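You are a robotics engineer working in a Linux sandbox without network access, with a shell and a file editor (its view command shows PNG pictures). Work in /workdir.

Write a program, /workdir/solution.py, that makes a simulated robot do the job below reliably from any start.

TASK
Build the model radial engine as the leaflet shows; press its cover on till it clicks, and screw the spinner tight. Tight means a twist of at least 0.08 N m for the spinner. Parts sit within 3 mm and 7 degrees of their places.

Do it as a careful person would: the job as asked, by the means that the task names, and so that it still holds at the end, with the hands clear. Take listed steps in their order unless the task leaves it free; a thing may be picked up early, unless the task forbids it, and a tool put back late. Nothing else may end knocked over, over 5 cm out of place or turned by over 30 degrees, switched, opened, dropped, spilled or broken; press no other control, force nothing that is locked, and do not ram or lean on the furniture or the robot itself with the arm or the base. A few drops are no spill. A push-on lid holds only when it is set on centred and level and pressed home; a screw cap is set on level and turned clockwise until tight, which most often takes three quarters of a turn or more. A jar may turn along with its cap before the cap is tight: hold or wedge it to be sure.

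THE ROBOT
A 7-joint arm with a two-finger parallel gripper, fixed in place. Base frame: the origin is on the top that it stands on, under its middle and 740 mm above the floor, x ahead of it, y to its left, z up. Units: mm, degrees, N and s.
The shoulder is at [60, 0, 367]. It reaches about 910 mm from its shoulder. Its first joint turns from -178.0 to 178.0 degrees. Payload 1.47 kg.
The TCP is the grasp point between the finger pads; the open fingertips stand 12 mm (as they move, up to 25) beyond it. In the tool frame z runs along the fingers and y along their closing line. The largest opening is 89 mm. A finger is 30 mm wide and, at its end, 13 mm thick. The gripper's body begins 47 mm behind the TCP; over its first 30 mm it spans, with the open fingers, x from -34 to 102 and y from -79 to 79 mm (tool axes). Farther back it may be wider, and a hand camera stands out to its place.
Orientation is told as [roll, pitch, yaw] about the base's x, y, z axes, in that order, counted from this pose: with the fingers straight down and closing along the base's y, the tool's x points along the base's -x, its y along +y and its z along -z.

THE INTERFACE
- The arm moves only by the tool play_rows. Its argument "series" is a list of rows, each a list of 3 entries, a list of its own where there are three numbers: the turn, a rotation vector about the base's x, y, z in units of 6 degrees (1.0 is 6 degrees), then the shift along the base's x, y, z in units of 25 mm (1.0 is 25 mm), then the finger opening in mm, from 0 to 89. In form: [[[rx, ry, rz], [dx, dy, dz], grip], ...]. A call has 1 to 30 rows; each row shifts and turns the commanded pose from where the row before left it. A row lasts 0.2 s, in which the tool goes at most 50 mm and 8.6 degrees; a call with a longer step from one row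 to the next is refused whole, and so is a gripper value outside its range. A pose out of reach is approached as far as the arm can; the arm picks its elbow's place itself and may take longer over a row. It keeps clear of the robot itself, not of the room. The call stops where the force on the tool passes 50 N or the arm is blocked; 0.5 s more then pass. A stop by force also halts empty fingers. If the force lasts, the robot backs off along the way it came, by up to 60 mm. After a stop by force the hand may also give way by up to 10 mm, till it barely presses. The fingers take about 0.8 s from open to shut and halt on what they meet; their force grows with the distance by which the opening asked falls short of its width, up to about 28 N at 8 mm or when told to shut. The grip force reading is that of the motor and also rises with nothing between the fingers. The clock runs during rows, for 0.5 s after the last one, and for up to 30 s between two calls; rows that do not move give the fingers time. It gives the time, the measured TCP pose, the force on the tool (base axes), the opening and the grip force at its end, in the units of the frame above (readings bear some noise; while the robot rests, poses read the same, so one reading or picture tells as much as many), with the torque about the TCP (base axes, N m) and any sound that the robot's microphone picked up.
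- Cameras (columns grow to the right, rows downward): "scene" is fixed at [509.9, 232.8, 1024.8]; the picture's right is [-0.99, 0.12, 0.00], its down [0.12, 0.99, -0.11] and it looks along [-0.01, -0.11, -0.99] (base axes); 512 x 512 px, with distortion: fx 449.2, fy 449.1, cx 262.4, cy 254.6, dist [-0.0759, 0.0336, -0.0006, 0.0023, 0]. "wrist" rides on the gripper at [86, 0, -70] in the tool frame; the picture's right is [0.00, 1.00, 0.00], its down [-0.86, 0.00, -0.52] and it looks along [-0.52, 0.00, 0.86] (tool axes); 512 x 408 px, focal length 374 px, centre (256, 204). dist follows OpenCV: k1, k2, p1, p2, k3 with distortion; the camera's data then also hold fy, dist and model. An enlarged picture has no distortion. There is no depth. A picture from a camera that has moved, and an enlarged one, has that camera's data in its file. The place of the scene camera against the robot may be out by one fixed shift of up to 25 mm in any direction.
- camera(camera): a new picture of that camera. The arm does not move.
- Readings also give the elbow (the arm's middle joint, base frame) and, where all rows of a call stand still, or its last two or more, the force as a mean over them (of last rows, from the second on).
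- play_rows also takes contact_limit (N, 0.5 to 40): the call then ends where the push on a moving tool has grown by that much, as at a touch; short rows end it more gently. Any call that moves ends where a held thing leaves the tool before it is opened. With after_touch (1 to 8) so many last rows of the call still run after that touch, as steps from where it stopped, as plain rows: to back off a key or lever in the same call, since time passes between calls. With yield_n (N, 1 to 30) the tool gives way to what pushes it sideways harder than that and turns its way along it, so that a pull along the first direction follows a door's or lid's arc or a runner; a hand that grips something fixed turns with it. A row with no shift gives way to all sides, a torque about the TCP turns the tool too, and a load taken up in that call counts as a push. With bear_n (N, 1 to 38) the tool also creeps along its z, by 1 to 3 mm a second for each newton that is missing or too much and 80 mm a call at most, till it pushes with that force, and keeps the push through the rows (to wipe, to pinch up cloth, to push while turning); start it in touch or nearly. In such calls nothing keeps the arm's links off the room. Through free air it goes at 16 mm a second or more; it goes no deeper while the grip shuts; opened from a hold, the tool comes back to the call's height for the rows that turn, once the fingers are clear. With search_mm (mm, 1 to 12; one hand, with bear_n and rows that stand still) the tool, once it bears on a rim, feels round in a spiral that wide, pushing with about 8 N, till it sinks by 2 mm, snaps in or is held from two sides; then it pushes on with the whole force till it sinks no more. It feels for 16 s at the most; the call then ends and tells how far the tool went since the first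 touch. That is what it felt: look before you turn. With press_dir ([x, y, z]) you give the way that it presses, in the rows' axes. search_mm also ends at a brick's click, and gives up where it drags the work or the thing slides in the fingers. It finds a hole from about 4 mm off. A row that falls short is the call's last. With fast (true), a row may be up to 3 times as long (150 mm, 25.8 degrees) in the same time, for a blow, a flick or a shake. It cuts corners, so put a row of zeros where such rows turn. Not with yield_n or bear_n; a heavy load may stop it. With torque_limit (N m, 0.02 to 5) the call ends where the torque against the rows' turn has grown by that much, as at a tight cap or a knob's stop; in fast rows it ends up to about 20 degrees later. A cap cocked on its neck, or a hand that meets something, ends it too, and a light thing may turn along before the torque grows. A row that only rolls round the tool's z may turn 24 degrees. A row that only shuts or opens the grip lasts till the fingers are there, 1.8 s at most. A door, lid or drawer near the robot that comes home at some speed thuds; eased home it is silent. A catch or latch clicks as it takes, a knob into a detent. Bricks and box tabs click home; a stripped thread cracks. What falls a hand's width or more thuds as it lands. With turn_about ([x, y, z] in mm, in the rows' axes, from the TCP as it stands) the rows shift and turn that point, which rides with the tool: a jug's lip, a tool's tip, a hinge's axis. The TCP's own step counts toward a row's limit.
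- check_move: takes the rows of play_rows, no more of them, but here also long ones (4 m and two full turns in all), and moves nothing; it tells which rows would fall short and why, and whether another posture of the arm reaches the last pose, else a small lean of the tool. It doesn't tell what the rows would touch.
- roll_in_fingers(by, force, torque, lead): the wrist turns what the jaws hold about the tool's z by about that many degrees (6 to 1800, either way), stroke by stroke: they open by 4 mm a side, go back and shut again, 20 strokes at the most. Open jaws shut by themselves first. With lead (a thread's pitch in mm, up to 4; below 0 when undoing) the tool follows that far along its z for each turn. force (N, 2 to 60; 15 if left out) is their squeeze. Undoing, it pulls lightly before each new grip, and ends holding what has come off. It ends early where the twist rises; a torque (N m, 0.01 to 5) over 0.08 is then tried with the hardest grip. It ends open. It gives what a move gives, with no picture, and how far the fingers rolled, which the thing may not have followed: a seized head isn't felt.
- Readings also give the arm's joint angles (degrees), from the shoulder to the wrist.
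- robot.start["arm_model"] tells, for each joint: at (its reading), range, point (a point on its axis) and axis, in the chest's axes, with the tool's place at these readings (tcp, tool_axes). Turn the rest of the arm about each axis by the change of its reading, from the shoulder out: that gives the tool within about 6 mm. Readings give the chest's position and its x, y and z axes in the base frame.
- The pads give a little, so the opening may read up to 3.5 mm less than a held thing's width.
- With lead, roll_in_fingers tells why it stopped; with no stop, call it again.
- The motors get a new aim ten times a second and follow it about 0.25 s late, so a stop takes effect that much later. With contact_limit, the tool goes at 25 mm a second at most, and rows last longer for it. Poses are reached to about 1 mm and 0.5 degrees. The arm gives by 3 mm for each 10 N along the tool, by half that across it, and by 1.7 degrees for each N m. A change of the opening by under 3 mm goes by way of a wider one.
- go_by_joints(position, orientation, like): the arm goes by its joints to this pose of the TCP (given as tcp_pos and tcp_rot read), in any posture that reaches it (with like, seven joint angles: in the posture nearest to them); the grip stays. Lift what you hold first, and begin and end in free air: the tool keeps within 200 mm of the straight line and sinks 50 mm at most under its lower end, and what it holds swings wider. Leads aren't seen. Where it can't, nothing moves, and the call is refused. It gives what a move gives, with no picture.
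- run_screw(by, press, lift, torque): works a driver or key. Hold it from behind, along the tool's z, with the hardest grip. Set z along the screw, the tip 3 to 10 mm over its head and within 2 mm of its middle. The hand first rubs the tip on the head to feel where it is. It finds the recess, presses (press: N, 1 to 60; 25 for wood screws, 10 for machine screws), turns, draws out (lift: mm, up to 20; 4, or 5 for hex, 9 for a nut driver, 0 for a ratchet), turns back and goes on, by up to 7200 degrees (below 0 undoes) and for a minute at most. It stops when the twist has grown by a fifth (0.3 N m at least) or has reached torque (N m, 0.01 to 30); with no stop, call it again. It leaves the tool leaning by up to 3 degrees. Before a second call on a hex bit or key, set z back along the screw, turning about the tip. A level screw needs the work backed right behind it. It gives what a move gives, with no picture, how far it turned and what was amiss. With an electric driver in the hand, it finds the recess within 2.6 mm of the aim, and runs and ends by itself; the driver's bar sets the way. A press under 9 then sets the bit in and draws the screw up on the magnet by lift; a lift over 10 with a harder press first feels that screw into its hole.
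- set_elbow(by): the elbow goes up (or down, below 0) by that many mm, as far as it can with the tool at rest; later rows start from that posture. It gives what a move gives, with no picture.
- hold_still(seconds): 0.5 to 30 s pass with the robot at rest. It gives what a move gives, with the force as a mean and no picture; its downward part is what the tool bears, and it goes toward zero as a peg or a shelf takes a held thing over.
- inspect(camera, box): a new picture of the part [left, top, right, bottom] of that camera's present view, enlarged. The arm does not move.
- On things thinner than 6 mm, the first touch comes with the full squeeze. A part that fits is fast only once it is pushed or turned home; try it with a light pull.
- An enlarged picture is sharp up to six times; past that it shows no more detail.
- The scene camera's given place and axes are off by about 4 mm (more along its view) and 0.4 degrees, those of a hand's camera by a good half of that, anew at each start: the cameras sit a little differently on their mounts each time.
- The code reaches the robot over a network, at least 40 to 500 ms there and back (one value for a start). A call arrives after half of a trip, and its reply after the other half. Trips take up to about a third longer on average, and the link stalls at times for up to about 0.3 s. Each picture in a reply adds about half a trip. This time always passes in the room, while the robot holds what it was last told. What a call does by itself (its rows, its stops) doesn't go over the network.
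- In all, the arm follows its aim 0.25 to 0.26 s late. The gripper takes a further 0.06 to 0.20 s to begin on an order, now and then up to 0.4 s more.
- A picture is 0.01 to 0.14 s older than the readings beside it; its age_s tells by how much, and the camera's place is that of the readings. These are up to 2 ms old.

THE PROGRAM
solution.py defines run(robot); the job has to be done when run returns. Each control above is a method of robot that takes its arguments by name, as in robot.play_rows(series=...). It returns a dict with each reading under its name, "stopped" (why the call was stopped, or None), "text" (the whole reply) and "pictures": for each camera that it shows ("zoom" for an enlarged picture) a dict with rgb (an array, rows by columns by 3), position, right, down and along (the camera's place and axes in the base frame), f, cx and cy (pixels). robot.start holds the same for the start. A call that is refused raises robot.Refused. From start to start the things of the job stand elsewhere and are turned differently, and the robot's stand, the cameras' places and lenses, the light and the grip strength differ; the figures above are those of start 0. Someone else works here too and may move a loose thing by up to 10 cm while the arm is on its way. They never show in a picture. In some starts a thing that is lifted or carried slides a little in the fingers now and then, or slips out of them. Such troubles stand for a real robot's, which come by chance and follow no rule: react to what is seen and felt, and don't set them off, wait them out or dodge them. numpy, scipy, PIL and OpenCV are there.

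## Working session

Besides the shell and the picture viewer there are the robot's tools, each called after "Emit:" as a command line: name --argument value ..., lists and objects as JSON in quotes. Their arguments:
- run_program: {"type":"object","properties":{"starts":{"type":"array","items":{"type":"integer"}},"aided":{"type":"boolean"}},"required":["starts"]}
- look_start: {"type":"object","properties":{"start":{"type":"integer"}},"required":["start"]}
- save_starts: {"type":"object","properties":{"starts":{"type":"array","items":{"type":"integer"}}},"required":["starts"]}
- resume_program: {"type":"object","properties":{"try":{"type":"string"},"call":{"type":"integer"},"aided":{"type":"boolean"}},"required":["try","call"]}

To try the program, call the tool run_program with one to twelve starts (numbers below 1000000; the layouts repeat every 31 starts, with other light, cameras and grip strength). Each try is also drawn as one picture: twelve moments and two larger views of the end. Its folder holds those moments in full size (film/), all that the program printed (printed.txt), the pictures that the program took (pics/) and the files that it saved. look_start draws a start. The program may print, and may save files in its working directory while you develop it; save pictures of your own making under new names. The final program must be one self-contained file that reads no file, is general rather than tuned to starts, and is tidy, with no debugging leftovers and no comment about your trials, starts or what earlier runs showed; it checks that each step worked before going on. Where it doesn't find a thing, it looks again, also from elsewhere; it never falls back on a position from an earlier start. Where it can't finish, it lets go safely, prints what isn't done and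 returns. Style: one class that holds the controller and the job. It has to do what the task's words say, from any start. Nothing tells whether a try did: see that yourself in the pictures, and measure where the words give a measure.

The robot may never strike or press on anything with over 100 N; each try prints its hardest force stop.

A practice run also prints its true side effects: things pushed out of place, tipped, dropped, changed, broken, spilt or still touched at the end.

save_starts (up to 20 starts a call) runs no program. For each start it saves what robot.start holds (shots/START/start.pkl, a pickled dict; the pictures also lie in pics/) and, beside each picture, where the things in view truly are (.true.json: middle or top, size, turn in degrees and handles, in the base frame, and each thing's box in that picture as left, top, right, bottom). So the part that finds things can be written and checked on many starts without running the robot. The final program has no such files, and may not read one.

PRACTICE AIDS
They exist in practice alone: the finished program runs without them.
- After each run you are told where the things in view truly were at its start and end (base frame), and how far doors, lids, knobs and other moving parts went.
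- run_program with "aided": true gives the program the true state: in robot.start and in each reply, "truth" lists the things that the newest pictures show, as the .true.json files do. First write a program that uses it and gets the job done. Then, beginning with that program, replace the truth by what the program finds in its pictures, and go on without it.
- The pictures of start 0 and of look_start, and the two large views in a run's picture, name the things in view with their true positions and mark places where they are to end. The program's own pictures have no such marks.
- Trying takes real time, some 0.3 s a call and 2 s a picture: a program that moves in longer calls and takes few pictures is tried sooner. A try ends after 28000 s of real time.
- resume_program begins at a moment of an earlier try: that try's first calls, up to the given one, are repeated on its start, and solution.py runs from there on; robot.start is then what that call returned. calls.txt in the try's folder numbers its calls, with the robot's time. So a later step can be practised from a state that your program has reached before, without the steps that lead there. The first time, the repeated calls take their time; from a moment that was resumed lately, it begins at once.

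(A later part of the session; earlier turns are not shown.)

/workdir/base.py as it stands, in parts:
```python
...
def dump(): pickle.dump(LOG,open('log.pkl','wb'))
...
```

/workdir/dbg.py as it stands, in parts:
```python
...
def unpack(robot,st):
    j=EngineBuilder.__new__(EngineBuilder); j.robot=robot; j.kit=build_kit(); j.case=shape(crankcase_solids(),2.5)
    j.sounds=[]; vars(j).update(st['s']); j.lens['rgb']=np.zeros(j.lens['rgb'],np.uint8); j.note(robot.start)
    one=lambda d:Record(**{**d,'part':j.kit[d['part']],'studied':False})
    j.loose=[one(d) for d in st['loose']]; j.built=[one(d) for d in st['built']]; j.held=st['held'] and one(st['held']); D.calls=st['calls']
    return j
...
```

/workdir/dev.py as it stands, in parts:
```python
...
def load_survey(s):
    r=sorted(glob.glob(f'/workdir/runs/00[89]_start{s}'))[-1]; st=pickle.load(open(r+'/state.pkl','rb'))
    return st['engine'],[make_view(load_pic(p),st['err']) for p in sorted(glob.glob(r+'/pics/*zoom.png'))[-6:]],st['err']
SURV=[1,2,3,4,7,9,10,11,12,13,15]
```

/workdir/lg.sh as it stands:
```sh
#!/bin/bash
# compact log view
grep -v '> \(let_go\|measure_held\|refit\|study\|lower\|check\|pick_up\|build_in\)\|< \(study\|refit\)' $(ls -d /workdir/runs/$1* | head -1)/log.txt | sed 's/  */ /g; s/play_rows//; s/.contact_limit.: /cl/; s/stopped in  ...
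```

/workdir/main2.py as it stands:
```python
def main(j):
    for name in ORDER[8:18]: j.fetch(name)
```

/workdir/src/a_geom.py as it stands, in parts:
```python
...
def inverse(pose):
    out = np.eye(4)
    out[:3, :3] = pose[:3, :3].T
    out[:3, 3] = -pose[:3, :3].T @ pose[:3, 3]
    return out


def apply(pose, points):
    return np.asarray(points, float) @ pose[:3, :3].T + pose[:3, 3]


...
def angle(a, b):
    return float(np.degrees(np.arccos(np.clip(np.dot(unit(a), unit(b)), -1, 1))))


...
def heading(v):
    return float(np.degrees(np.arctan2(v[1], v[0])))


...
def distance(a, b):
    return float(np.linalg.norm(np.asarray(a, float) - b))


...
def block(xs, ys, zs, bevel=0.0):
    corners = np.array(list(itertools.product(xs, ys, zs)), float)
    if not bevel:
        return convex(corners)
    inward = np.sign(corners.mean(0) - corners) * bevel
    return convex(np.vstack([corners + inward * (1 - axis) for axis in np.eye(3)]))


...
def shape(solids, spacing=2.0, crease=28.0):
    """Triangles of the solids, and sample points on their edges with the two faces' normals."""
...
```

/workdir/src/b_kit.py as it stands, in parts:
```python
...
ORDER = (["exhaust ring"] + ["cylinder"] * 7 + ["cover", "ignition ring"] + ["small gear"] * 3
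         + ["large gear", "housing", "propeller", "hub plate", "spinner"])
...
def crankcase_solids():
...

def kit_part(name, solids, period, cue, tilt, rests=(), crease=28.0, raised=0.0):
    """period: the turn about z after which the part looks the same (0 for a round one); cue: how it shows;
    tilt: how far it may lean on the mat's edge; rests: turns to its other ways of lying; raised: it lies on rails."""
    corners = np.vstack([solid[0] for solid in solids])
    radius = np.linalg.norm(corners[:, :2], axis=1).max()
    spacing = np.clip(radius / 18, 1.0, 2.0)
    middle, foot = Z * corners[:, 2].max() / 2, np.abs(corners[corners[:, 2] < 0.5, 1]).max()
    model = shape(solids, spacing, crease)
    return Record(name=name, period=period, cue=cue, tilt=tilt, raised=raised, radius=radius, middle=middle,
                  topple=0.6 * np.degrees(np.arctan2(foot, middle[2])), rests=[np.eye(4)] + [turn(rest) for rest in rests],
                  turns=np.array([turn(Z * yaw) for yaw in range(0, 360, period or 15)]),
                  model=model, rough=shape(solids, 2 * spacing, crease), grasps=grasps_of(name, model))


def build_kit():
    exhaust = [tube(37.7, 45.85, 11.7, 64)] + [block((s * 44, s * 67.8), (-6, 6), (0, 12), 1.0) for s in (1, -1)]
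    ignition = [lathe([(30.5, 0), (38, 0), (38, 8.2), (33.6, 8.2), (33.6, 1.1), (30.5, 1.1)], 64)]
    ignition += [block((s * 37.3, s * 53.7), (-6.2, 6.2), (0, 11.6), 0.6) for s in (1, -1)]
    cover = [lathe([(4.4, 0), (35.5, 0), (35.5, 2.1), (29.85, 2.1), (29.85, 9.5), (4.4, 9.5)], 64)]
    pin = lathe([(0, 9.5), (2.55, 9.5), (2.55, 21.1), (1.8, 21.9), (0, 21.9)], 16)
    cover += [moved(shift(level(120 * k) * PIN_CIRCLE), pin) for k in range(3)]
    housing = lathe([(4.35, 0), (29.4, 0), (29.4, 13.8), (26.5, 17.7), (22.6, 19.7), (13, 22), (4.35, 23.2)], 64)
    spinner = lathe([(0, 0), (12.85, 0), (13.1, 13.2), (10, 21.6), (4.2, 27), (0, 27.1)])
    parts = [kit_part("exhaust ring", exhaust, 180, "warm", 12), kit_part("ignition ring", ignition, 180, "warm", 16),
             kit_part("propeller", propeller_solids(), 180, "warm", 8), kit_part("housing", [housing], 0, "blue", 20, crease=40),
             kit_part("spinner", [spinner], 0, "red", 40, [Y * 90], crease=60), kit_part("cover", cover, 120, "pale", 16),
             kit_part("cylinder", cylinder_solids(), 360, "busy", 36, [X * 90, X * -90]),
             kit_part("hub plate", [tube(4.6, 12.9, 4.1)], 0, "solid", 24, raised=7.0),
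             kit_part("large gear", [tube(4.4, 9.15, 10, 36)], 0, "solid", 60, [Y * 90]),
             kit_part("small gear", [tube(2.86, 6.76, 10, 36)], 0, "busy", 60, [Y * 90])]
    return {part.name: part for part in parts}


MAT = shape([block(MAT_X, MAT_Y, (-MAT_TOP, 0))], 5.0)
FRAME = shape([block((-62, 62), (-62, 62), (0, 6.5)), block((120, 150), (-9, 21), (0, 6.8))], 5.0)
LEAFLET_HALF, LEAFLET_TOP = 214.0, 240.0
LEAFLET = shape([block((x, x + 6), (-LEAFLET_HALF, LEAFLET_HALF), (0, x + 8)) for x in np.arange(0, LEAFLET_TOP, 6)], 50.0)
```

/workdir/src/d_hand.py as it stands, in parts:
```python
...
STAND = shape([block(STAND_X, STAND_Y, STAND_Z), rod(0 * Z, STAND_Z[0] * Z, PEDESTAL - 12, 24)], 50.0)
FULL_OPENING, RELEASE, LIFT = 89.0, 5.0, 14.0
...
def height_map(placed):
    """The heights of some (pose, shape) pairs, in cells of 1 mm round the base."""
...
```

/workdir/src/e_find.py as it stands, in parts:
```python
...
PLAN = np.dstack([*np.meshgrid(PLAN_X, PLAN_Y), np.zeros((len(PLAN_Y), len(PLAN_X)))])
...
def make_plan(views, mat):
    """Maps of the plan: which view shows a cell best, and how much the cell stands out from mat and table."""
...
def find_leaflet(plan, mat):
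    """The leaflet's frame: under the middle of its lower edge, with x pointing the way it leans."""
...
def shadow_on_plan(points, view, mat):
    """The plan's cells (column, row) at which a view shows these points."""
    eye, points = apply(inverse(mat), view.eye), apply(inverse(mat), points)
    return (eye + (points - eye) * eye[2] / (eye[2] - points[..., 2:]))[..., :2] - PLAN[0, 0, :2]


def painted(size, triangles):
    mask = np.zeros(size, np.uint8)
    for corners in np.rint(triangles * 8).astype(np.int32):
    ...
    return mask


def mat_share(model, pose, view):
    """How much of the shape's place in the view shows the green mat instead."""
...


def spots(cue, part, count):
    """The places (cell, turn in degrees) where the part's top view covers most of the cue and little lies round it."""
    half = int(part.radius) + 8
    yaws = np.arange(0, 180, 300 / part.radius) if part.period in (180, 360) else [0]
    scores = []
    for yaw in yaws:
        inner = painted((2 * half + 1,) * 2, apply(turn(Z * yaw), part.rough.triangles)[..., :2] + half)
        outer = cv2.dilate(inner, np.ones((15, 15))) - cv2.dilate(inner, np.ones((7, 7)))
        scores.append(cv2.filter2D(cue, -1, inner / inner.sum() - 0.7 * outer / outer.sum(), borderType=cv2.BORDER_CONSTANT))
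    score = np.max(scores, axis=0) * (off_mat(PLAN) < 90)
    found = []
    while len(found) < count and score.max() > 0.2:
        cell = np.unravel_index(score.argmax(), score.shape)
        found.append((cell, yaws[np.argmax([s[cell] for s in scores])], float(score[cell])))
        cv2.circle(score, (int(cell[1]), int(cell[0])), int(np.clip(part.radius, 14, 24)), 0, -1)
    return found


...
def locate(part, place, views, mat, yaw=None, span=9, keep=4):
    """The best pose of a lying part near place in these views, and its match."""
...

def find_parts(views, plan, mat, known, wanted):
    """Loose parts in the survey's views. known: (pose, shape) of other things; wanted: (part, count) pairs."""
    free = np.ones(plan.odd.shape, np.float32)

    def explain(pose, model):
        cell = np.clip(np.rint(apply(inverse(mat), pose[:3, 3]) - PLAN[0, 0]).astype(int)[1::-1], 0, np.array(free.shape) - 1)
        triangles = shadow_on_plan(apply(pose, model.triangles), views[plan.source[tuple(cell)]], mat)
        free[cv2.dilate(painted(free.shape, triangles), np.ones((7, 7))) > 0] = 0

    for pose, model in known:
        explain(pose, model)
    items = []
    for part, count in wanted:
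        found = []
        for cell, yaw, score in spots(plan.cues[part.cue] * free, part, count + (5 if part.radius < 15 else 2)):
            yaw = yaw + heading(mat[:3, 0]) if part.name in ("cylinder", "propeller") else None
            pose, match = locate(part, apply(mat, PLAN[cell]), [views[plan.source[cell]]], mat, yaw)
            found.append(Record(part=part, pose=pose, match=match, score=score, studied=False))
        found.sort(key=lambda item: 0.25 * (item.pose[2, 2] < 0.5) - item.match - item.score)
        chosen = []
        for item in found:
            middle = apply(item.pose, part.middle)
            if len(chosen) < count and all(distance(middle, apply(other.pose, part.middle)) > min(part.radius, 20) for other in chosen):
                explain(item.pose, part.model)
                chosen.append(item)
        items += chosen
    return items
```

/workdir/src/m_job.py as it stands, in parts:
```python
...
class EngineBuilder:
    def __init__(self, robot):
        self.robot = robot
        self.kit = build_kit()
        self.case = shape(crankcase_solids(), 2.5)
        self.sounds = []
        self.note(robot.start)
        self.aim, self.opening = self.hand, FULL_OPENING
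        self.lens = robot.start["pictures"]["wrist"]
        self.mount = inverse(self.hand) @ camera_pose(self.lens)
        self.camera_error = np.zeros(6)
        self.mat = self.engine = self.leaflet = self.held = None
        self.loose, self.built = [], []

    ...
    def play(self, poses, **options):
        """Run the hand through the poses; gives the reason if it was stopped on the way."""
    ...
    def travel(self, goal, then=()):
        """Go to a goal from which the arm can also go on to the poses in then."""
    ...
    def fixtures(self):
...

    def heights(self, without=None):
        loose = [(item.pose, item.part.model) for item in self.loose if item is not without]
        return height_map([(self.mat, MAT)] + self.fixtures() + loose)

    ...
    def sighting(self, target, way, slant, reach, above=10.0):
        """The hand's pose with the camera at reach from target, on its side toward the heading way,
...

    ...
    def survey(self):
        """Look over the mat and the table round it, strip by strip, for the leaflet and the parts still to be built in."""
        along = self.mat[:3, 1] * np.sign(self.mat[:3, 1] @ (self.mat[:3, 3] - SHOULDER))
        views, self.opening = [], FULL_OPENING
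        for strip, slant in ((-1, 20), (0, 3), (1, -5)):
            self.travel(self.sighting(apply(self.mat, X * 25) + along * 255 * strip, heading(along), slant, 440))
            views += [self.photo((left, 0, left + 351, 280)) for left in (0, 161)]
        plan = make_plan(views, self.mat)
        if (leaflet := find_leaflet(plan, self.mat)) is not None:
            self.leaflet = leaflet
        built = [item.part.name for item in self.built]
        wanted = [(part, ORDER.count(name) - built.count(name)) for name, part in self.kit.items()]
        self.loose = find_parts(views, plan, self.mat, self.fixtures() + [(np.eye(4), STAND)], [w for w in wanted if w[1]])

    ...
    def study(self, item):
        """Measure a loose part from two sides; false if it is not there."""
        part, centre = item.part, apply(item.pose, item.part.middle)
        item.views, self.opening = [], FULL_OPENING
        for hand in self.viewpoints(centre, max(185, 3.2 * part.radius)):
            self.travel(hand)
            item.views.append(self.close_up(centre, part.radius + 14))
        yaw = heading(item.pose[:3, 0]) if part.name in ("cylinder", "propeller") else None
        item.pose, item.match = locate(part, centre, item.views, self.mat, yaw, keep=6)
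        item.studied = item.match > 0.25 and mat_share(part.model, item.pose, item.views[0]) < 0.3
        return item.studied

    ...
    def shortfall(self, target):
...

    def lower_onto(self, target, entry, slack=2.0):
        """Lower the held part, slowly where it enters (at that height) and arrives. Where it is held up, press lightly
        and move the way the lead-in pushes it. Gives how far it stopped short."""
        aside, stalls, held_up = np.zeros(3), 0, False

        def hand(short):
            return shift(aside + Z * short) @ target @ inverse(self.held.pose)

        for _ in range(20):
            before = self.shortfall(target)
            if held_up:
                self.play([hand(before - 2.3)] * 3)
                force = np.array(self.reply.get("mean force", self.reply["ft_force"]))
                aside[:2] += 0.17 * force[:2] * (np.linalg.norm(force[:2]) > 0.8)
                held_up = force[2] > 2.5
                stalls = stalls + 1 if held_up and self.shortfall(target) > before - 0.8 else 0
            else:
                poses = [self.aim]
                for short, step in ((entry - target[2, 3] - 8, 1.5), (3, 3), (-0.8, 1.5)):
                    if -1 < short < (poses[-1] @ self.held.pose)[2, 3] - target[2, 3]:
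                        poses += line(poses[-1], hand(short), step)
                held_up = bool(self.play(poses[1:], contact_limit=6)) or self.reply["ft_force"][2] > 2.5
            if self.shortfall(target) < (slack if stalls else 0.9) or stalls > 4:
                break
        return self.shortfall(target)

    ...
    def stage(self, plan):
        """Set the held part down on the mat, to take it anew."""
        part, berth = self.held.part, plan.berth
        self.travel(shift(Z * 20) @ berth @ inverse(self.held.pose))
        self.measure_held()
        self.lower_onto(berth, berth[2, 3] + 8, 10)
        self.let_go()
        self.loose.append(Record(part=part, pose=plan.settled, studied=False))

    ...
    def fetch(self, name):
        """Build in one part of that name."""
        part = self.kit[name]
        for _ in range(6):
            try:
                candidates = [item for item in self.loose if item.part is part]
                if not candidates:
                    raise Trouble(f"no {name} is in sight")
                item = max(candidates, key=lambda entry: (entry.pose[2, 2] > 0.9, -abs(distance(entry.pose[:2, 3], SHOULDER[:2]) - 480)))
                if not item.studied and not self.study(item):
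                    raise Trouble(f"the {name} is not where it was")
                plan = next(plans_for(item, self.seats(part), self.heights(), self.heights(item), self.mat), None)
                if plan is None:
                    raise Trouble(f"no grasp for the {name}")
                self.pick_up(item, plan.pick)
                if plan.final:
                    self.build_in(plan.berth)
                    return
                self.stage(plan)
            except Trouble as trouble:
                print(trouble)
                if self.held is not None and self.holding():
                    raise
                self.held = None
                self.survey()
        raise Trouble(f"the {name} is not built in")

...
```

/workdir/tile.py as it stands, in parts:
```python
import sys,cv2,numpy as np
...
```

```bash
cd /workdir && ./lg.sh 022 460 | grep -v '^ \|^$' | sed -n '/fetch small/,$p' | cut -c1-420 | head -60
```

```text
[91 138.9] > fetch small gear
[97 146.7] locate small gear [436.67 131.91 10.46] yaw 2.7 tilt 0.1 m 0.55 off [0. 0.18 0.33] sunk -0.46 green 0.0
[97 146.7] plan small gear final cost 1.3 (0.3) w13.5 o11 [394. 20. 37. 0. 0. 163.] [461. 6. 103. -0. -0. 249.] tcp in part [5. 0. 27.] cam [-1. 0. 0.] t0.5
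[100 149.9] fit pick_up 1 d [0.11 0.02 -0.01] [-0. 0. -0.02] m 0.48
[100 149.9] fit pick_up 3 d [0.01 -0.01 -0.08] [-0.08 -0.05 -3.96] m 0.51
[105 160.2] !! pick_up Trouble('the fingers missed the small gear')
[105 160.2] > survey
[117 169.7] exhau 774,-78 t0 m65; prope 330,-88 t0 m77; housi 683,110 t1 m55; spinn 609,-85 t1 m79; cylin 353,165 t1 m43; cylin 330,72 t1 m42; cylin 275,170 t1 m39; cylin 363,10 t4 m44; cylin 455,234 t1 m41; cylin 486,175 t0 m39; cylin 242,-38 t1 m36; hub p 651,-117 t18 m33; large 404,183 t4 m24; small 672,-70 t13 m63; small 380,101 t1 m52; small 776,187 t87 m43
[123 195.5] locate small gear [672.45 -68.17 9.93] yaw -1.5 tilt 0.3 m 0.49 off [0.13 1.28 -0.11] sunk 0.11 green 0.0
[123 195.5] plan small gear final cost 1.3 (0.3) w13.5 o11 [611. -6. 37. -0. -0. 185.] [461. 6. 103. -0. -0. 249.] tcp in part [5. 0. 27.] cam [-1. 0. 0.] t0.7
[126 199.0] fit pick_up 1 d [-0.1 -0.13 -0.] [-0. 0.01 0.04] m 0.50
[126 199.0] fit pick_up 3 d [-0.01 -0.04 0.11] [0.07 -0.02 1.3] m 0.46
[130 208.2] picked w 13.6 [-9 45 3 92 -3 44 -3]
[133 212.4] hfit [-0.18 0.13 -0.] [-0. 0. 0.06] 0.24
[133 212.4] hfit [-0.19 -0.49 0.14] [0.27 -0.08 0.01] 0.16
[134 212.4] fit refit_engine 1 d [-0.3 -0.14 0.] [-0. -0. -0.42] m 0.51
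[138 220.1]  13 {cl6} | p [518.1, 46.6, 103.9] F [3.9, 2.7, 1.5] w 13.6 
[139 220.9]  1 {cl6} | p [518.1, 46.5, 103.8] F [3.7, 1.1, 1.5] w 13.6 mean force: [3.92, 1.65, 1.45]
[140 221.8]  1 {cl6} | p [518.1, 46.5, 103.7] F [3.9, 2.1, 0.9] w 13.6 mean force: [3.86, 2.46, 1.19]
[141 222.8]  1 {cl6} | p [518.1, 46.5, 103.6] F [3.8, 1.2, 1.1] w 13.6 mean force: [4.27, 1.85, 0.92]
[142 223.7]  1 {cl6} | p [518.0, 46.5, 103.6] F [3.1, 2.7, 0.1] w 13.6 mean force: [3.72, 1.69, 0.83]
[143 224.6]  1 {cl6} | p [518.0, 46.5, 103.5] F [4.6, 2.2, 0.8] w 13.6 mean force: [3.39, 1.78, 0.66]
[144 225.4]  1 {cl6} | p [518.0, 46.5, 103.4] F [3.7, 1.3, 0.8] w 13.6 mean force: [3.56, 1.73, 0.54]
[145 226.4]  1 {cl6} | p [518.0, 46.5, 103.4] F [4.0, 2.0, 0.9] w 13.6 mean force: [3.94, 1.71, 0.67]
[146 227.2]  1 {cl6} | p [518.0, 46.5, 103.4] F [3.1, 2.9, 0.7] w 13.6 mean force: [3.72, 2.02, 0.55]
[147 228.2]  1 {cl6} | p [518.0, 46.7, 103.2] F [4.1, 1.5, -0.2] w 13.6 mean force: [4.0, 1.97, 0.63]
[148 229.1]  1 {cl6} | p [518.0, 46.7, 103.2] F [3.4, 1.1, 0.2] w 13.6 mean force: [3.68, 1.65, 0.69]
[149 230.0]  1 {cl6} | p [518.0, 46.7, 103.2] F [4.1, 2.1, 0.7] w 13.6 mean force: [3.83, 1.63, 0.32]
[150 230.9]  1 {cl6} | p [518.0, 46.6, 103.1] F [4.5, 1.7, 0.1] w 13.6 mean force: [3.7, 2.17, 0.58]
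[151 231.8]  1 {cl6} | p [517.9, 46.6, 103.1] F [3.4, 1.7, 0.7] w 13.6 mean force: [3.75, 1.93, 0.11]
[152 232.7]  1 {cl6} | p [517.9, 46.6, 103.1] F [4.0, 2.4, 1.0] w 13.6 mean force: [3.82, 1.88, 0.47]
[153 233.6]  1 {cl6} | p [517.9, 46.6, 103.1] F [4.0, 2.9, 0.9] w 13.6 mean force: [3.91, 2.17, 0.04]
[154 234.5]  1 {cl6} | p [517.9, 46.6, 103.1] F [3.6, 2.0, 0.3] w 13.6 mean force: [3.76, 1.67, 0.13]
[155 235.4]  1 {cl6} | p [517.9, 46.6, 103.0] F [3.6, 1.5, 0.7] w 13.6 mean force: [3.83, 1.83, 0.05]
[155 235.4] < lower_onto 0.8052936802674395
[161 242.6] fit refit_engine 1 d [-0.23 0.13 0.] [-0. -0. 0.13] m 0.50
[162 242.6] SEAT [0.04 -0.16 0.92] yaw -0.1 tilt 0.9 [0.38, 0.37, 0.13, 0.11]
[162 242.6] > fetch small gear
[168 250.8] locate small gear [378.57 101.33 9.91] yaw 0.9 tilt 0.2 m 0.49 off [-0.98 0.7 -0.63] sunk 0.12 green 0.0
[168 250.8] plan small gear final cost 1.8 (1.1) w13.5 o11 [339. 18. 41. -0. 0. 178.] [485. 10. 107. -0. -0. 200.] tcp in part [-5. 0. 31.5] cam [-1. 0. 0.] t1.1
[171 255.7] fit pick_up 1 d [-0.12 -0.16 0.] [-0.01 -0.04 -0.] m 0.51
[171 255.7] fit pick_up 3 d [0.01 -0.06 0.13] [-0.09 0.04 0.56] m 0.46
[175 265.2] picked w 13.7 [-2 7 18 156 -8 18 8]
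[178 268.4] hfit [-0.09 0.28 -0.] [0. -0. -0.06] 0.46
[178 268.4] hfit [-0.16 0.24 -0.17] [0.16 -0.23 -0.06] 0.45
[179 268.4] fit refit_engine 1 d [-0.06 -0.1 -0.] [0. 0. -0.11] m 0.49
[183 274.5]  13 {cl6} | STOP5 p [536.3, 80.1, 120.4] F [0.6, -0.2, 0.0] w 13.7 
[184 275.8]  3 {} | p [537.8, 80.1, 118.6] F [-0.4, -1.0, 0.6] w 13.7 mean force: [-0.15, -0.1, -0.31]
[185 278.1]  8 {cl6} | p [538.0, 80.2, 108.6] F [-1.0, -1.0, 4.1] w 13.7 
[185 278.1] < lower_onto 0.5359046193240289
[191 284.0] fit refit_engine 1 d [-0.18 0.1 0.] [0. 0. 0.22] m 0.46
[192 284.0] SEAT [-0.01 -0.01 -0.07] yaw 0.0 tilt 0.2 [0.41, 0.4, 0.08, 0.14]
[192 284.0] > fetch small gear
[198 290.7] locate small gear [787.2 195.88 17.58] yaw 80.9 tilt 97.8 m 0.18 off [6.2 3.98 -0.3] sunk 0.44 green 0.63
[198 290.7] > survey
[210 301.8] exhau 774,-78 t0 m66; prope 329,-88 t0 m77; housi 683,110 t1 m54; spinn 609,-85 t1 m81; cylin 330,72 t0 m43; cylin 353,165 t1 m43; cylin 274,170 t2 m40; cylin 454,235 t2 m42; cylin 363,9 t3 m41; cylin 486,175 t1 m38; cylin 242,-38 t1 m34; hub p 649,-120 t12 m36; large 406,175 t84 m26; small 734,191 t2 m27
[216 325.6] locate small gear [732.39 202.83 15.9] yaw -90.8 tilt 88.6 m 0.29 off [-1.38 6.91 1.04] sunk 0.83 green 0.63
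[216 325.6] > survey
[228 337.0] exhau 774,-78 t0 m65; prope 330,-88 t0 m77; housi 683,110 t1 m56; spinn 609,-84 t1 m81; cylin 354,165 t1 m43; cylin 275,170 t2 m41; cylin 330,72 t0 m43; cylin 455,236 t2 m42; cylin 363,10 t5 m45; cylin 486,175 t0 m39; cylin 242,-38 t1 m35; hub p 650,-120 t12 m37; large 405,182 t3 m22; small 734,191 t2 m29
[234 360.6] locate small gear [729.28 192.81 17.59] yaw -95.8 tilt 91.3 m 0.38 off [-4.65 6.84 2.47] sunk -0.62 green 0.63
```

```bash
cd /workdir && cat t2.py t3.py dev.py
```

```text
from dev import *
import dev,sys
K=build_kit(); ims=[]
NM={'finned cylinder':'cylinder','gear housing':'housing','crankcase cover':'cover'}
for s in [int(a) for a in sys.argv[1:]] or SURV:
    E,V,_=load_survey(s); t=time.time(); dev.VERB=13
    p=make_plan(V,E); lf=find_leaflet(p,E); t1=time.time()-t
    items=find_parts(V,p,E,[(E,FRAME),(lf,LEAFLET)],[(k,{'cylinder':7,'small gear':3}.get(k.name,1)) for k in K.values()])
    T=json.load(open(f'shots/{s}/pics/000_scene.true.json'))['things']
    print(s,'leaflet',ps(inverse(E)@lf),round(t1,1),round(time.time()-t,1),len(items))
    for th in T:
        n=NM.get(th['name'],th['name']); c=[i for i in items if i.part.name==n]
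        if not c: print('   none',n); continue
        i=min(c,key=lambda i:distance(apply(i.pose,i.part.middle),th['centre'])); d=apply(i.pose,i.part.middle)-th['centre']
        dy=wrap(heading(i.pose[:3,0])-th['yaw'],min(i.part.period,180)) if i.part.period in(180,360) else 0
        if np.linalg.norm(d)>3 or abs(dy)>5 or abs(th["tilt"]-angle(i.pose[:3,2],Z))>15: print('  ',n,th['centre'],d,round(dy),'tilt',th['tilt'],round(angle(i.pose[:3,2],Z)),round(i.match,2))
    print('   ',' '.join(f"{i.part.name[:2]}{i.match:.2f}" for i in items))
from dev import *
import sys,os
class R: pass
KIT=build_kit()
def offline(s):
    r=R(); r.start=pickle.load(open(f'shots/{s}/start.pkl','rb')); globals()['build_kit']=lambda:KIT
    j=EngineBuilder(r); j.kit=KIT
    E,V,j.camera_error=load_survey(s); j.engine=j.mat=E
    f=f'/tmp/surv{s}.pkl'
    if not os.path.exists(f):
        p=make_plan(V,E); j.leaflet=find_leaflet(p,E)
        L=find_parts(V,p,E,j.fixtures()+[(np.eye(4),STAND)],[(k,ORDER.count(k.name)) for k in j.kit.values()])
        pickle.dump((j.leaflet,[(i.part.name,i.pose) for i in L]),open(f,'wb'))
    j.leaflet,L=pickle.load(open(f,'rb')); j.loose=[Record(part=j.kit[n],pose=p) for n,p in L]
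    for i in j.loose:
        if angle(i.pose[:3,2],Z)<8: i.pose=turn(swing(i.pose[:3,2],Z),apply(i.pose,i.part.middle))@i.pose
        i.pose=shift(Z*(sunk(i.part,i.pose,E)+i.part.raised))@i.pose
    return j
if __name__=='__main__':
  for s in map(int,sys.argv[1:]):
    j=offline(s); print('start',s,flush=True)
    for name in ORDER:
        part=j.kit[name]
        for k in range(4):
            item=max([i for i in j.loose if i.part is part],key=lambda e:(e.pose[2,2]>0.9,-abs(distance(e.pose[:2,3],SHOULDER[:2])-480)))
            t=time.time(); p=next(plans_for(item,j.seats(part),j.heights(),j.heights(item),j.mat),None); t=time.time()-t
            if p is None: print('  NONE',name,ps(item.pose),round(t,1),flush=True); j.forget(item); break
            if p.cost>3 or t>3 or len(sys.argv)==2: print(f"  {name} r{polar(item.pose)[0]:.0f} tilt{angle(item.pose[:3,2],Z):.0f} {'final' if p.final else 'STAGE'} cost {p.cost:.1f} ({p.pick.cost:.1f}) w{p.pick.width} o{p.pick.opening-p.pick.width:.0f}",polar(p.pick.hand)[3:].round(),polar(p.berth@p.pick.grasp).round(),f"tilt {angle(p.berth[:3,2],Z):.0f} t{t:.1f}",flush=True)
            if p.final:
                seat=inverse(j.engine)@p.berth; seat[2,3]=SEAT_HEIGHT[name]
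                j.built.append(Record(part=part,pose=seat)); j.forget(item); break
            item.pose=p.settled
import json,glob,pickle,numpy as np,cv2,time
np.set_printoptions(precision=2,suppress=True,linewidth=150)
for f in sorted(glob.glob('/workdir/src/[a-y]_*.py')): exec(compile(open(f).read(),f,'exec'))
from tile import tile
def draw(model,pose,view,col=(0,255,255),im=None,up=1):
    if im is None: im=cv2.resize(view.rgb[:,:,::-1],None,fx=up,fy=up,interpolation=cv2.INTER_CUBIC).copy()
    i=outline(model,apply(inverse(pose),view.eye)); P=apply(pose,model.points[i])
    if view.hiding is not None: P=P[~hidden(view.eye,P,view.hiding)]
    for u,v in (project(view,P)+.5)*up-.5: cv2.circle(im,(int(u*16),int(v*16)),12,col,-1,cv2.LINE_AA,4)
    return im
def ps(p): return f"{p[:3,3]} yaw {heading(p[:3,0]):.2f} tilt {angle(p[:3,2],Z):.2f}"
def fit_dims(make,dims,pose,pics,error,free_pose=range(6),free_cam=False,sigmas=(1.2,.8,.5,.3,.2,.12,.12),fixed=()):
    dims=dict(dims); names=[k for k in dims if k not in fixed]; d0=dict(dims); n=len(names)
    for sigma in sigmas:
      for rep in range(2):
        m=make(**dims); D=[]
        for k in names:
            m2=make(**{**dims,k:dims[k]+.002}); dist,j=cKDTree(np.c_[m2.points,np.abs(m2.tangents)]).query(np.c_[m.points,np.abs(m.tangents)]); D.append((m2.points[j]-m.points)/.002*(dist<.02)[:,None])
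        D=np.array(D).reshape(n,len(m.points),3); tree=cKDTree(m.points)
        E=[find_edges(m,pose,make_view(p,error),3*sigma) for p in pics]; I=[tree.query(e.points)[1] for e in E]; base=[e.points.copy() for e in E]
        dd=np.zeros(n)
        for it in range(4):
            lhs=np.diag(np.r_[np.full(6,.01),np.full(3,.01),np.full(3,1),np.full(n,.3)]); rhs=np.zeros(12+n); W=[];M=[]
            for e,i,b,p in zip(E,I,base,pics):
                v=make_view(p,error); e.points=b+np.einsum('k,kij->ij',dd,D[:,i])
                miss,w,P,g=edge_terms(e,pose,v,sigma)
                rows=np.c_[g,np.radians(np.cross(P-pose[:3,3],g)),-g@v.axes.T,np.radians(np.cross(P-v.eye,g))@v.axes.T,np.einsum('kij,ij->ik',D[:,i],g@pose[:3,:3])]
                t=w/(4*sigma)**2; lhs+=rows.T@(rows*t[:,None]); rhs+=rows.T@(t*miss); W.append(w); M.append(miss)
            fr=list(free_pose)+(list(range(6,12)) if free_cam else [])+list(range(12,12+n))
            s=np.zeros(12+n); s[fr]=np.linalg.solve(lhs[np.ix_(fr,fr)],rhs[fr])
            pose=nudged(pose,s[:6]); error=error+s[6:12]; dd+=s[12:]
        for k,x in zip(names,dd): dims[k]+=x
    print(ps(pose),'err',error,'match',np.array([w.mean() for w in W]),'rms',np.sqrt(np.average(np.concatenate(M)**2,weights=np.concatenate(W))).round(3)); print({k:round(float(v),2) for k,v in dims.items()})
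    return dims,pose,error
def load_pic(png):
    d=json.load(open(png[:-4]+'.json')); d={k:(np.array(v) if isinstance(v,list) else v) for k,v in d.items()}
    d['rgb']=cv2.imread(png)[:,:,::-1].copy(); return d
def load_survey(s):
    r=sorted(glob.glob(f'/workdir/runs/00[89]_start{s}'))[-1]; st=pickle.load(open(r+'/state.pkl','rb'))
    return st['engine'],[make_view(load_pic(p),st['err']) for p in sorted(glob.glob(r+'/pics/*zoom.png'))[-6:]],st['err']
SURV=[1,2,3,4,7,9,10,11,12,13,15]
```

```bash
cd /workdir && python3 - <<'EOF'
s=open('src/b_kit.py').read()
s=s.replace("FRAME = shape([block((-62, 62), (-62, 62), (0, 6.5)), block((120, 150), (-9, 21), (0, 6.8))], 5.0)",
"FRAME = shape([block((-62, 62), (-62, 62), (0, 6.5))], 5.0)\nRAILS = shape([block((120, 150), (-9, 21), (0, 6.8))], 5.0)")
open('src/b_kit.py','w').write(s)
s=open('src/m_job.py').read()
s=s.replace("return height_map([(self.mat, MAT)] + self.fixtures() + loose)","return height_map([(self.mat, MAT), (self.mat, RAILS)] + self.fixtures() + loose)")
open('src/m_job.py','w').write(s)
EOF
cat > t5.py <<'EOF'
from dev import *
import dev,sys
K=build_kit(); case=shape(crankcase_solids(),2.5)
out={}
for s in map(int,sys.argv[1:]):
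    E,V,_=load_survey(s)
    p=make_plan(V,E); lf=find_leaflet(p,E); rec=[]
    _l=dev.locate
    def spy(part,place,views,*a,**k):
        r=_l(part,place,views,*a,**k); f=sys._getframe(1).f_locals
        rec.append((part.name,r[0],r[1],f['score'],mat_share(part.model,r[0],views[0]))); return r
    dev.locate=spy
    items=find_parts(V,p,E,[(E,case),(E,FRAME),(lf,LEAFLET),(np.eye(4),STAND)],[(k,ORDER.count(k.name)) for k in K.values()])
    dev.locate=_l
    pickle.dump((rec,[(i.part.name,i.pose) for i in items]),open(f'/tmp/cand{s}.pkl','wb'))
EOF
(OMP_NUM_THREADS=1 python3 t5.py 1 2 3 4 7 9 & OMP_NUM_THREADS=1 python3 t5.py 10 11 12 13 15; wait)
cat > /tmp/a.py <<'EOF'
import sys; sys.path.insert(0,'/workdir')
from dev import *
K=build_kit(); T={};F={}
for s in SURV:
    rec,items=pickle.load(open(f'/tmp/cand{s}.pkl','rb'))
    for n,p,m,sc,g in rec:
        near=[(k,q) for k,q in items if distance(apply(q,K[k].middle),apply(p,K[n].middle))<12]
        if any(q is p or np.allclose(q,p) for k,q in near): T.setdefault(n,[]).append((m,sc,g,angle(p[:3,2],Z)))
        elif not any(k==n for k,q in near): F.setdefault(n,[]).append((m,sc,g,angle(p[:3,2],Z),near[0][0][:3] if near else '-'))
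for n in K:
    t=sorted(T[n]); print(n,'TRUE',' '.join(f'{m*100:.0f}/{sc*100:.0f}/{g*100:.0f}'+('s' if a>45 else '') for m,sc,g,a in t[:7]),'max green',round(max(x[2] for x in t),2),'min score',round(min(x[1] for x in t),2))
    print('     FALSE',' '.join(f'{m*100:.0f}/{sc*100:.0f}/{g*100:.0f}'+('s' if a>45 else '')+k for m,sc,g,a,k in sorted(F.get(n,[]),reverse=True)[:12]))
EOF
python3 /tmp/a.py
```

```text
exhaust ring TRUE 51/90/0 54/93/0 61/100/0 63/91/0 64/92/0 64/94/0 66/95/0 max green 0.0 min score 0.9
     FALSE 21/26/31ign 19/27/28ign 16/25/38ign 16/28/38ign 15/25/31ign 11/35/30- 11/34/70- 11/27/61- 10/30/59- 10/25/36- 10/30/34- 9/27/40-
ignition ring TRUE 52/77/0 53/73/0 56/77/0 56/66/0 57/78/0 58/78/0 59/79/0 max green 0.0 min score 0.66
     FALSE 11/37/72- 10/32/68- 10/38/57- 10/26/58- 10/28/42- 10/26/59- 10/29/61- 10/27/49- 9/27/42- 9/27/59- 9/27/66- 9/26/46-
propeller TRUE 62/95/0 67/98/0 69/96/0 70/97/0 72/92/0 72/84/0 75/95/0 max green 0.0 min score 0.84
     FALSE 22/73/1- 22/73/25- 22/73/42- 22/74/35- 22/72/37- 21/74/37- 21/74/32- 21/74/33- 21/73/41- 21/73/24- 20/73/6- 20/75/12-
housing TRUE 44/97/0 44/93/0 50/96/0 55/95/0 57/88/0 57/95/0 63/88/1 max green 0.01 min score 0.88
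     FALSE 15/23/67- 14/28/45- 14/29/0- 13/25/62- 13/29/0- 13/28/33- 12/30/29- 12/27/55- 11/22/44- 11/24/61- 10/26/62- 10/28/0-
spinner TRUE 64/93/0 70/97/0 74/96/0 74/98/0 76/96/0 76/91/0 77/96/0 max green 0.0 min score 0.91
     FALSE 34/23/80s- 25/22/3s-
cover TRUE 50/76/0 55/78/0 56/98/0 59/98/0 62/99/0 63/99/0 65/99/0 max green 0.0 min score 0.76
     FALSE 11/43/36- 10/35/29- 10/35/30- 10/35/28- 10/36/51- 10/35/51- 9/34/29- 9/37/24- 9/35/54- 9/36/33- 8/36/25- 8/37/24-
cylinder TRUE 11/77/4s 24/85/1 26/78/5 28/79/1 28/87/6 29/80/0s 29/89/0s max green 0.09 min score 0.66
     FALSE 26/49/58s- 24/50/38s- 22/49/39s- 22/48/29- 21/54/22- 19/51/26- 19/49/26- 18/55/0- 18/49/25- 16/51/33- 13/53/37s- 13/49/51shub
hub plate TRUE 77/100/0 79/100/0 80/100/0 84/100/0 84/100/0 85/100/0 86/100/0 max green 0.0 min score 0.98
     FALSE 31/71/0lar 30/74/24lar 27/63/23lar 27/72/0lar 26/64/25lar 25/33/58- 25/39/66- 25/37/61sma 25/33/61sma 24/41/0sma 23/31/61- 22/42/54-
large gear TRUE 40/95/0 41/91/0s 48/100/0 51/98/0 54/96/0 56/100/0 59/100/0 max green 0.0 min score 0.84
     FALSE 67/47/0s- 53/63/0s- 41/38/48s- 36/52/0s- 35/67/0ssma 32/81/24sma 32/53/54ssma 32/44/28s- 31/71/0sma 31/39/67s- 29/61/0sma 29/46/0sma
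small gear TRUE 31/100/0 36/100/0 39/79/0s 40/80/0 40/100/0 42/100/0 42/86/0 max green 0.0 min score 0.73
     FALSE 70/50/0s- 59/46/0scyl 57/60/67s- 56/66/0s- 51/43/0s- 49/49/0s- 47/46/83s- 44/47/64s- 44/39/60s- 43/50/79s- 42/50/67s- 41/50/59s-
```

```bash
cd /workdir && python3 - <<'EOF'
s=open('src/e_find.py').read()
a=s.index('def find_parts(')
s=s[:a]+'''def find_parts(views, plan, mat, known, wanted, doubted):
    """Loose parts in the survey's views. known: (pose, shape) of other things; wanted: (part, count) pairs;
    doubted: places where something was taken for a part before. Small parts look alike and compete for their places."""
    free, items = np.ones(plan.odd.shape, np.float32), []

    def explain(pose, model):
        cell = np.clip(np.rint(apply(inverse(mat), pose[:3, 3]) - PLAN[0, 0]).astype(int)[1::-1], 0, np.array(free.shape) - 1)
        triangles = shadow_on_plan(apply(pose, model.triangles), views[plan.source[tuple(cell)]], mat)
        free[cv2.dilate(painted(free.shape, triangles), np.ones((7, 7))) > 0] = 0

    def candidates(part, count):
        for cell, yaw, score in spots(plan.cues[part.cue] * free, part, count + (5 if part.radius < 15 else 2)):
            view, yaw = views[plan.source[cell]], yaw + heading(mat[:3, 0]) if part.name in ("cylinder", "propeller") else None
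            pose, match = locate(part, apply(mat, PLAN[cell]), [view], mat, yaw)
            middle = apply(pose, part.middle)
            if match + score > part.match + 0.55 and mat_share(part.model, pose, view) < 0.25:
                doubt = 0.25 * (pose[2, 2] < 0.5) + 0.4 * sum(distance(middle, place) < 14 for place in doubted)
                yield Record(part=part, pose=pose, middle=middle, match=match, merit=match + score - doubt, studied=False)

    for pose, model in known:
        explain(pose, model)
    for _, group in itertools.groupby(wanted, lambda entry: entry[0].radius < 14 or entry[0].name):
        missing, chosen = {part.name: (part, count) for part, count in group}, []
        for item in sorted((item for entry in missing.values() for item in candidates(*entry)), key=lambda item: -item.merit):
            apart = all(distance(item.middle, other.middle) > min(item.part.radius + other.part.radius - 3, 20) for other in chosen)
            if apart and sum(other.part is item.part for other in chosen) < missing[item.part.name][1]:
                explain(item.pose, item.part.model)
                chosen.append(item)
        items += chosen
    return items
'''
s=s.replace("while len(found) < count and score.max() > 0.2:","while len(found) < count and score.max() > 0.45:")
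open('src/e_find.py','w').write(s)
s=open('src/b_kit.py').read()
s=s.replace('def kit_part(name, solids, period, cue, tilt,','def kit_part(name, solids, period, cue, match, tilt,')
s=s.replace('''cue: how it shows;
    tilt: how far''','''cue: how it shows; match: the least
    that its edges match a picture of it; tilt: how far''')
s=s.replace("Record(name=name, period=period, cue=cue,","Record(name=name, period=period, cue=cue, match=match,")
for a,b in (('"warm", 12','"warm", 0.3, 12'),('"warm", 16','"warm", 0.3, 16'),('"warm", 8','"warm", 0.4, 8'),('"blue", 20','"blue", 0.25, 20'),('"red", 40','"red", 0.3, 40'),('"pale", 16','"pale", 0.3, 16'),('"busy", 36','"busy", 0.22, 36'),('"solid", 24','"solid", 0.4, 24'),('"solid", 60','"solid", 0.3, 60'),('"busy", 60','"busy", 0.3, 60')):
    assert a in s; s=s.replace(a,b)
open('src/b_kit.py','w').write(s)
s=open('src/m_job.py').read()
s=s.replace("[w for w in wanted if w[1]])","[w for w in wanted if w[1]], self.doubted)")
s=s.replace("self.loose, self.built = [], []","self.loose, self.built, self.doubted, self.surveys = [], [], [], 0")
s=s.replace('''            self.travel(self.sighting(apply(self.mat, X * 25) + along * 255 * strip, heading(along), slant, 440))
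''','''            with contextlib.suppress(Trouble):
                self.travel(self.sighting(apply(self.mat, X * across) + along * (255 * strip + further), heading(along), slant, 440))
''')
s=s.replace('''        views, self.opening = [], FULL_OPENING
''','''        across, further = ((25, 0), (25, 0), (-40, 45), (90, -30))[self.surveys % 4]
        views, self.opening, self.surveys = [], FULL_OPENING, self.surveys + 1
''')
s=s.replace("item.match > 0.25 and","item.match > part.match and")
s=s.replace('''                if not item.studied and not self.study(item):
''','''                if not item.studied and not self.study(item):
                    self.doubted.append(item.middle)
''')
s=s.replace("self.loose.append(Record(part=part, pose=plan.settled, studied=False))","self.loose.append(Record(part=part, pose=plan.settled, middle=apply(plan.settled, part.middle), studied=False))")
s=s.replace('''                held_up = force[2] > 2.5
                stalls''','''                held_up = force[2] > 2.5 or self.shortfall(target) < 3
                stalls''')
s=s.replace('''                held_up = bool(self.play(poses[1:], contact_limit=6)) or self.reply["ft_force"][2] > 2.5
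''','''                self.play(poses[1:], contact_limit=6)
                held_up = True
''')
open('src/m_job.py','w').write(s)
s=open('src/a_geom.py').read()
s="import contextlib\n"+s
open('src/a_geom.py','w').write(s)
s=open('dbg.py').read()
s=s.replace("j.sounds=[];","j.sounds=[]; j.doubted=[]; j.surveys=1;").replace("Record(**{**d,'part':j.kit[d['part']],'studied':False})","Record(**{**d,'part':j.kit[d['part']],'studied':False,'middle':apply(d['pose'],j.kit[d['part']].middle)})")
open('dbg.py','w').write(s)
s=open('t2.py').read()
s=s.replace("[(E,FRAME),(lf,LEAFLET)]","[(E,FRAME),(lf,LEAFLET),(np.eye(4),STAND)]").replace("for k in K.values()])","for k in K.values()],[])")
open('t2.py','w').write(s)
s=open('t3.py').read()
s=s.replace("for k in j.kit.values()])","for k in j.kit.values()],[])")
open('t3.py','w').write(s)
EOF
(OMP_NUM_THREADS=1 python3 t2.py 1 2 3 4 7 9 >/tmp/o1 & OMP_NUM_THREADS=1 python3 t2.py 10 11 12 13 15 > /tmp/o2; wait); cat /tmp/o1 /tmp/o2 | grep -v '^    ex' | cut -c1-150; python3 mkd.py main2.py runs/010_start0/state0021.pkl
```

```text
1 leaflet [245. -27. -10.] yaw 5.00 tilt 0.00 3.8 21.7 18
   cylinder [221.0, 63.0, 21.0] [-1.41 -0.59 -5.24] 1 tilt 0 10 0.36
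2 leaflet [233.  -2. -10.] yaw 3.00 tilt 0.00 3.7 19.7 18
   cylinder [159.0, 122.0, 17.0] [ -1.34 -10.87   2.89] -27 tilt 25 70 0.11
3 leaflet [235. -59. -10.] yaw -7.00 tilt 0.00 3.4 19.5 18
   cylinder [163.0, 82.0, 19.0] [-0.57 -2.07 -3.44] -3 tilt 18 9 0.26
   cylinder [256.0, 223.0, 17.0] [ 1.09 -3.05  2.47] 0 tilt 13 19 0.41
4 leaflet [229. -17. -10.] yaw -1.00 tilt 0.00 3.5 20.2 18
7 leaflet [241.  -2. -10.] yaw 4.00 tilt 0.00 3.5 20.7 18
9 leaflet [224. -28. -10.] yaw -1.00 tilt 0.00 3.4 20.7 18
   cylinder [158.0, 322.0, 11.0] [ 1.79 -2.42  0.94] 1 tilt 90 101 0.29
10 leaflet [242. -31. -10.] yaw 6.00 tilt 0.00 3.8 21.4 18
   cylinder [402.0, 256.0, 21.0] [-2.5  -1.08 -1.61] 2 tilt 0 3 0.3
11 leaflet [241. -12. -10.] yaw -1.00 tilt 0.00 3.5 19.8 18
   small gear [621.0, -424.0, 5.0] [-0.29  0.04  0.16] 0 tilt 180 2 0.51
12 leaflet [217.   8. -10.] yaw -1.00 tilt 0.00 3.5 20.2 18
   cylinder [210.0, 128.0, 18.0] [3.9  0.82 1.93] -5 tilt 28 108 0.36
13 leaflet [255. -56. -10.] yaw 11.00 tilt 0.00 3.5 20.1 18
15 leaflet [238. -39. -10.] yaw -5.00 tilt 0.00 3.6 20.2 18
1524 /workdir/solution.py
```

Emit:
resume_program --try "010_start0" --call 21

```text
start 0: the program ran to its end; ended at 437 s after 257 calls; force stops 0; side effects: none; picture: runs/023_start0/film.png
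truly, at the start (base frame, mm): exhaust ring middle [774.0, -77.0, 16.0], turned 169.0 degrees; finned cylinder middle [486.0, 175.0, 21.0], turned 170.0 degrees; finned cylinder middle [243.0, -38.0, 21.0], turned 33.0 degrees; finned cylinder middle [454.0, 235.0, 11.0], turned 164.0 degrees; finned cylinder middle [354.0, 166.0, 21.0], turned 123.0 degrees; finned cylinder middle [365.0, 10.0, 21.0], turned -29.0 degrees; finned cylinder middle [330.0, 72.0, 21.0], turned 167.0 degrees; finned cylinder middle [274.0, 170.0, 21.0], turned 166.0 degrees; ignition ring middle [594.0, 207.0, 16.0], turned -167.0 degrees; large gear middle [653.0, -113.0, 15.0], turned -135.0 degrees; small gear middle [407.0, 184.0, 15.0], turned 51.0 degrees; small gear middle [437.0, 132.0, 15.0], turned 147.0 degrees; small gear middle [673.0, -68.0, 15.0], turned -165.0 degrees; gear housing middle [683.0, 111.0, 22.0], turned 90.0 degrees; propeller middle [330.0, -87.0, 16.0], turned 180.0 degrees; hub plate middle [526.0, -65.0, 19.0], turned 180.0 degrees
truly, at the end (base frame, mm): exhaust ring middle [774.0, -77.0, 16.0], turned 169.0 degrees; finned cylinder middle [486.0, 175.0, 21.0], turned 170.0 degrees; finned cylinder middle [243.0, -38.0, 21.0], turned 33.0 degrees; finned cylinder middle [454.0, 235.0, 11.0], turned 164.0 degrees; finned cylinder middle [354.0, 166.0, 21.0], turned 123.0 degrees; finned cylinder middle [274.0, 170.0, 21.0], turned 166.0 degrees; ignition ring middle [520.0, 70.0, 75.0], turned 179.0 degrees; large gear middle [653.0, -113.0, 15.0], turned -135.0 degrees; small gear middle [535.0, 78.0, 81.0], turned 48.0 degrees; small gear middle [520.0, 52.0, 81.0], turned -135.0 degrees; small gear middle [505.0, 79.0, 81.0], turned 167.0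 degrees; gear housing middle [683.0, 111.0, 22.0], turned 90.0 degrees; propeller middle [330.0, -87.0, 16.0], turned 180.0 degrees; hub plate middle [526.0, -65.0, 19.0], turned 180.0 degrees; crankcase cover middle [520.0, 70.0, 77.0], turned 60.0 degrees; crankcase middle [520.0, 70.0, 68.0], turned -180.0 degrees
the large gear is not where it was
the large gear is not where it was
the large gear is not where it was
the large gear is not where it was
the large gear is not where it was
the large gear is not where it was
^^^^^^^
  File "solution.py", line 1418, in fetch
    raise Trouble(f"the {name} is not built in")
<run_path>.Trouble: the large gear is not built in

built 5 robot t 436.0 real 545 calls 278
```

```bash
cd /workdir && ./lg.sh 023 400 | grep -v '^ \|^$' | sed -n '/fetch small/,$p' | grep -v 'hfit\|refit\|fit pick' | cut -c1-330 | head -42; cd runs/023_start0; f=$(ls ov*study.jpg | tail -12 | head -4); python3 ../../tile.py /tmp/t.png 4 0.8 $f
```

```text
[82 126.0] > fetch small gear
[88 134.1] locate small gear [436.35 131.97 9.92] yaw 2.4 tilt 0.1 m 0.52 off [-0.31 0.25 -0.22] sunk 0.09 green 0.0
[88 134.1] plan small gear final cost 1.3 (0.3) w13.5 o11 [394. 20. 37. 0. 0. 163.] [460. 6. 102. -0. 0. 249.] tcp in part [5. 0. 27.] cam [-1. 0. 0.] t1.1
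[95 147.4] picked w 14.1 [2 16 16 145 -12 21 27]
[102 156.6]  12 {cl6} | STOP5 p [520.2, 48.1, 114.2] F [-0.1, 0.0, 1.1] w 14.1 
[103 157.9]  3 {} | p [519.5, 48.1, 114.1] F [1.2, 1.3, 3.3] w 14.1 mean force: [0.43, 0.69, 3.67]
[104 159.3]  3 {} | p [518.2, 47.0, 111.7] F [0.6, -0.2, 0.1] w 14.1 mean force: [0.57, 0.8, 3.1]
[105 160.6]  3 {} | p [518.4, 47.5, 109.3] F [-0.2, -0.2, 0.2] w 14.1 mean force: [0.24, 0.26, 0.19]
[106 162.7]  7 {cl6} | p [518.9, 47.7, 102.6] F [-2.4, -2.6, 2.8] w 14.1 
[107 164.0]  3 {} | p [519.0, 47.7, 102.5] F [-3.1, -1.0, 4.5] w 14.1 mean force: [-2.33, -0.67, 4.88]
[107 164.0] < lower_onto 0.8433459579698734
[114 170.2] SEAT [0.02 -0.18 0.45] yaw 0.1 tilt 1.3 [0.37, 0.28, 0.1, 0.1]
[114 170.2] > fetch small gear
[120 177.2] locate small gear [406.38 183.82 9.76] yaw 0.9 tilt 0.1 m 0.52 off [-0.71 0.5 -0.29] sunk 0.25 green 0.0
[120 177.2] plan small gear final cost 1.8 (1.1) w13.5 o11 [397. 28. 41. 0. 0. 183.] [486. 10. 107. -0. -0. 201.] tcp in part [-5. 0. 31.5] cam [-1. 0. 0.] t1.7
[127 191.3] picked w 13.7 [2 16 24 144 -17 22 9]
[134 200.9]  13 {cl6} | p [538.0, 80.1, 107.3] F [1.7, 1.6, -0.6] w 13.7 
[134 200.9] < lower_onto 0.4459643744368691
[141 207.8] SEAT [-0.01 0.13 1.09] yaw 0.1 tilt 0.4 [0.44, 0.44, 0.44, 0.08]
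[141 207.8] > fetch small gear
[147 214.6] locate small gear [672.59 -68.05 9.64] yaw -1.2 tilt 0.2 m 0.51 off [-0.18 0.56 -0.74] sunk 0.39 green 0.0
[147 214.6] plan small gear final cost 1.9 (1.1) w13.5 o11 [611. -6. 41. -0. -0. 185.] [447. 10. 107. 0. -0. 140.] tcp in part [5. 0. 31.5] cam [-1. 0. 0.] t1.5
[154 228.7] picked w 13.6 [-15 45 11 92 -11 44 2]
[161 237.5]  13 {cl6} | STOP6 p [500.2, 80.4, 117.6] F [0.4, 0.5, 1.3] w 13.6 
[162 238.8]  3 {} | p [500.5, 81.2, 114.7] F [-1.6, -0.7, 1.0] w 13.6 mean force: [-0.72, -0.12, 0.28]
[163 241.3]  8 {cl6} | STOP8 p [500.1, 81.6, 106.3] F [-0.8, -2.1, 0.8] w 13.6 
[163 241.3] < lower_onto 0.5402470379315645
[170 247.4] SEAT [0.01 -0.06 0.75] yaw 0.1 tilt 0.7 [0.26, 0.19, 0.1, 0.07]
[170 247.4] > fetch large gear
[176 254.3] locate large gear [654.89 -111.46 4.2] yaw -9.7 tilt 10.6 m 0.17 off [3.25 4.8 3.74] sunk 5.75 green 0.12
[176 254.3] > survey
[188 265.3] exhau 774,-78 t0 m66; prope 330,-88 t0 m77; housi 683,110 t0 m53; spinn 609,-84 t1 m80; cylin 330,72 t1 m43; cylin 353,165 t1 m43; cylin 274,170 t1 m40; cylin 454,236 t3 m42; cylin 363,10 t4 m44; cylin 486,175 t1 m40; cylin 242,-38 t1 m36; hub p 526,-66 t9 m89; large 651,-117 t2 m57
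[194 287.4] locate large gear [643.44 -114.93 9.2] yaw 89.1 tilt 87.6 m 0.27 off [-7.86 7.21 3.89] sunk 9.59 green 0.35
[194 287.4] > survey
[206 298.3] exhau 774,-78 t0 m70; prope 330,-88 t0 m75; housi 682,110 t2 m57; spinn 609,-85 t1 m77; cylin 274,170 t2 m40; cylin 454,235 t2 m41; cylin 487,175 t3 m38; cylin 354,164 t1 m40; cylin 330,71 t2 m39; cylin 363,9 t3 m38; cylin 242,-39 t1 m36; hub p 526,-66 t4 m72; large 654,-118 t2 m52
[212 321.6] locate large gear [662.39 -115.33 8.57] yaw 85.4 tilt 87.3 m 0.22 off [8.29 7.67 2.17] sunk 10.13 green 0.3
[212 321.6] > survey
[224 332.3] exhau 774,-78 t1 m65; prope 330,-88 t0 m73; housi 683,110 t1 m56; spinn 609,-85 t1 m80; cylin 353,165 t1 m50; cylin 330,72 t1 m41; cylin 275,170 t1 m42; cylin 454,234 t1 m40; cylin 485,175 t1 m40; cylin 363,9 t3 m36; cylin 242,-38 t2 m32; hub p 526,-66 t3 m95; large 651,-118 t10 m74
[230 355.1] locate large gear [653.94 -113.55 3.1] yaw 1.6 tilt 2.5 m 0.18 off [2.32 3.25 2.8] sunk 7.18 green 0.0
[230 355.1] > survey
[242 366.1] exhau 774,-78 t0 m65; prope 330,-88 t0 m77; housi 683,110 t1 m56; spinn 609,-85 t1 m80; cylin 330,72 t1 m45; cylin 354,165 t1 m43; cylin 275,170 t1 m40; cylin 454,235 t1 m42; cylin 363,10 t3 m45; cylin 486,175 t0 m39; cylin 242,-39 t1 m36; hub p 526,-66 t9 m89; large 651,-117 t2 m55
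[248 389.2] locate large gear [654.66 -111.76 4.03] yaw -8.7 tilt 9.6 m 0.18 off [2.99 4.72 3.71] sunk 5.78 green 0.0
```

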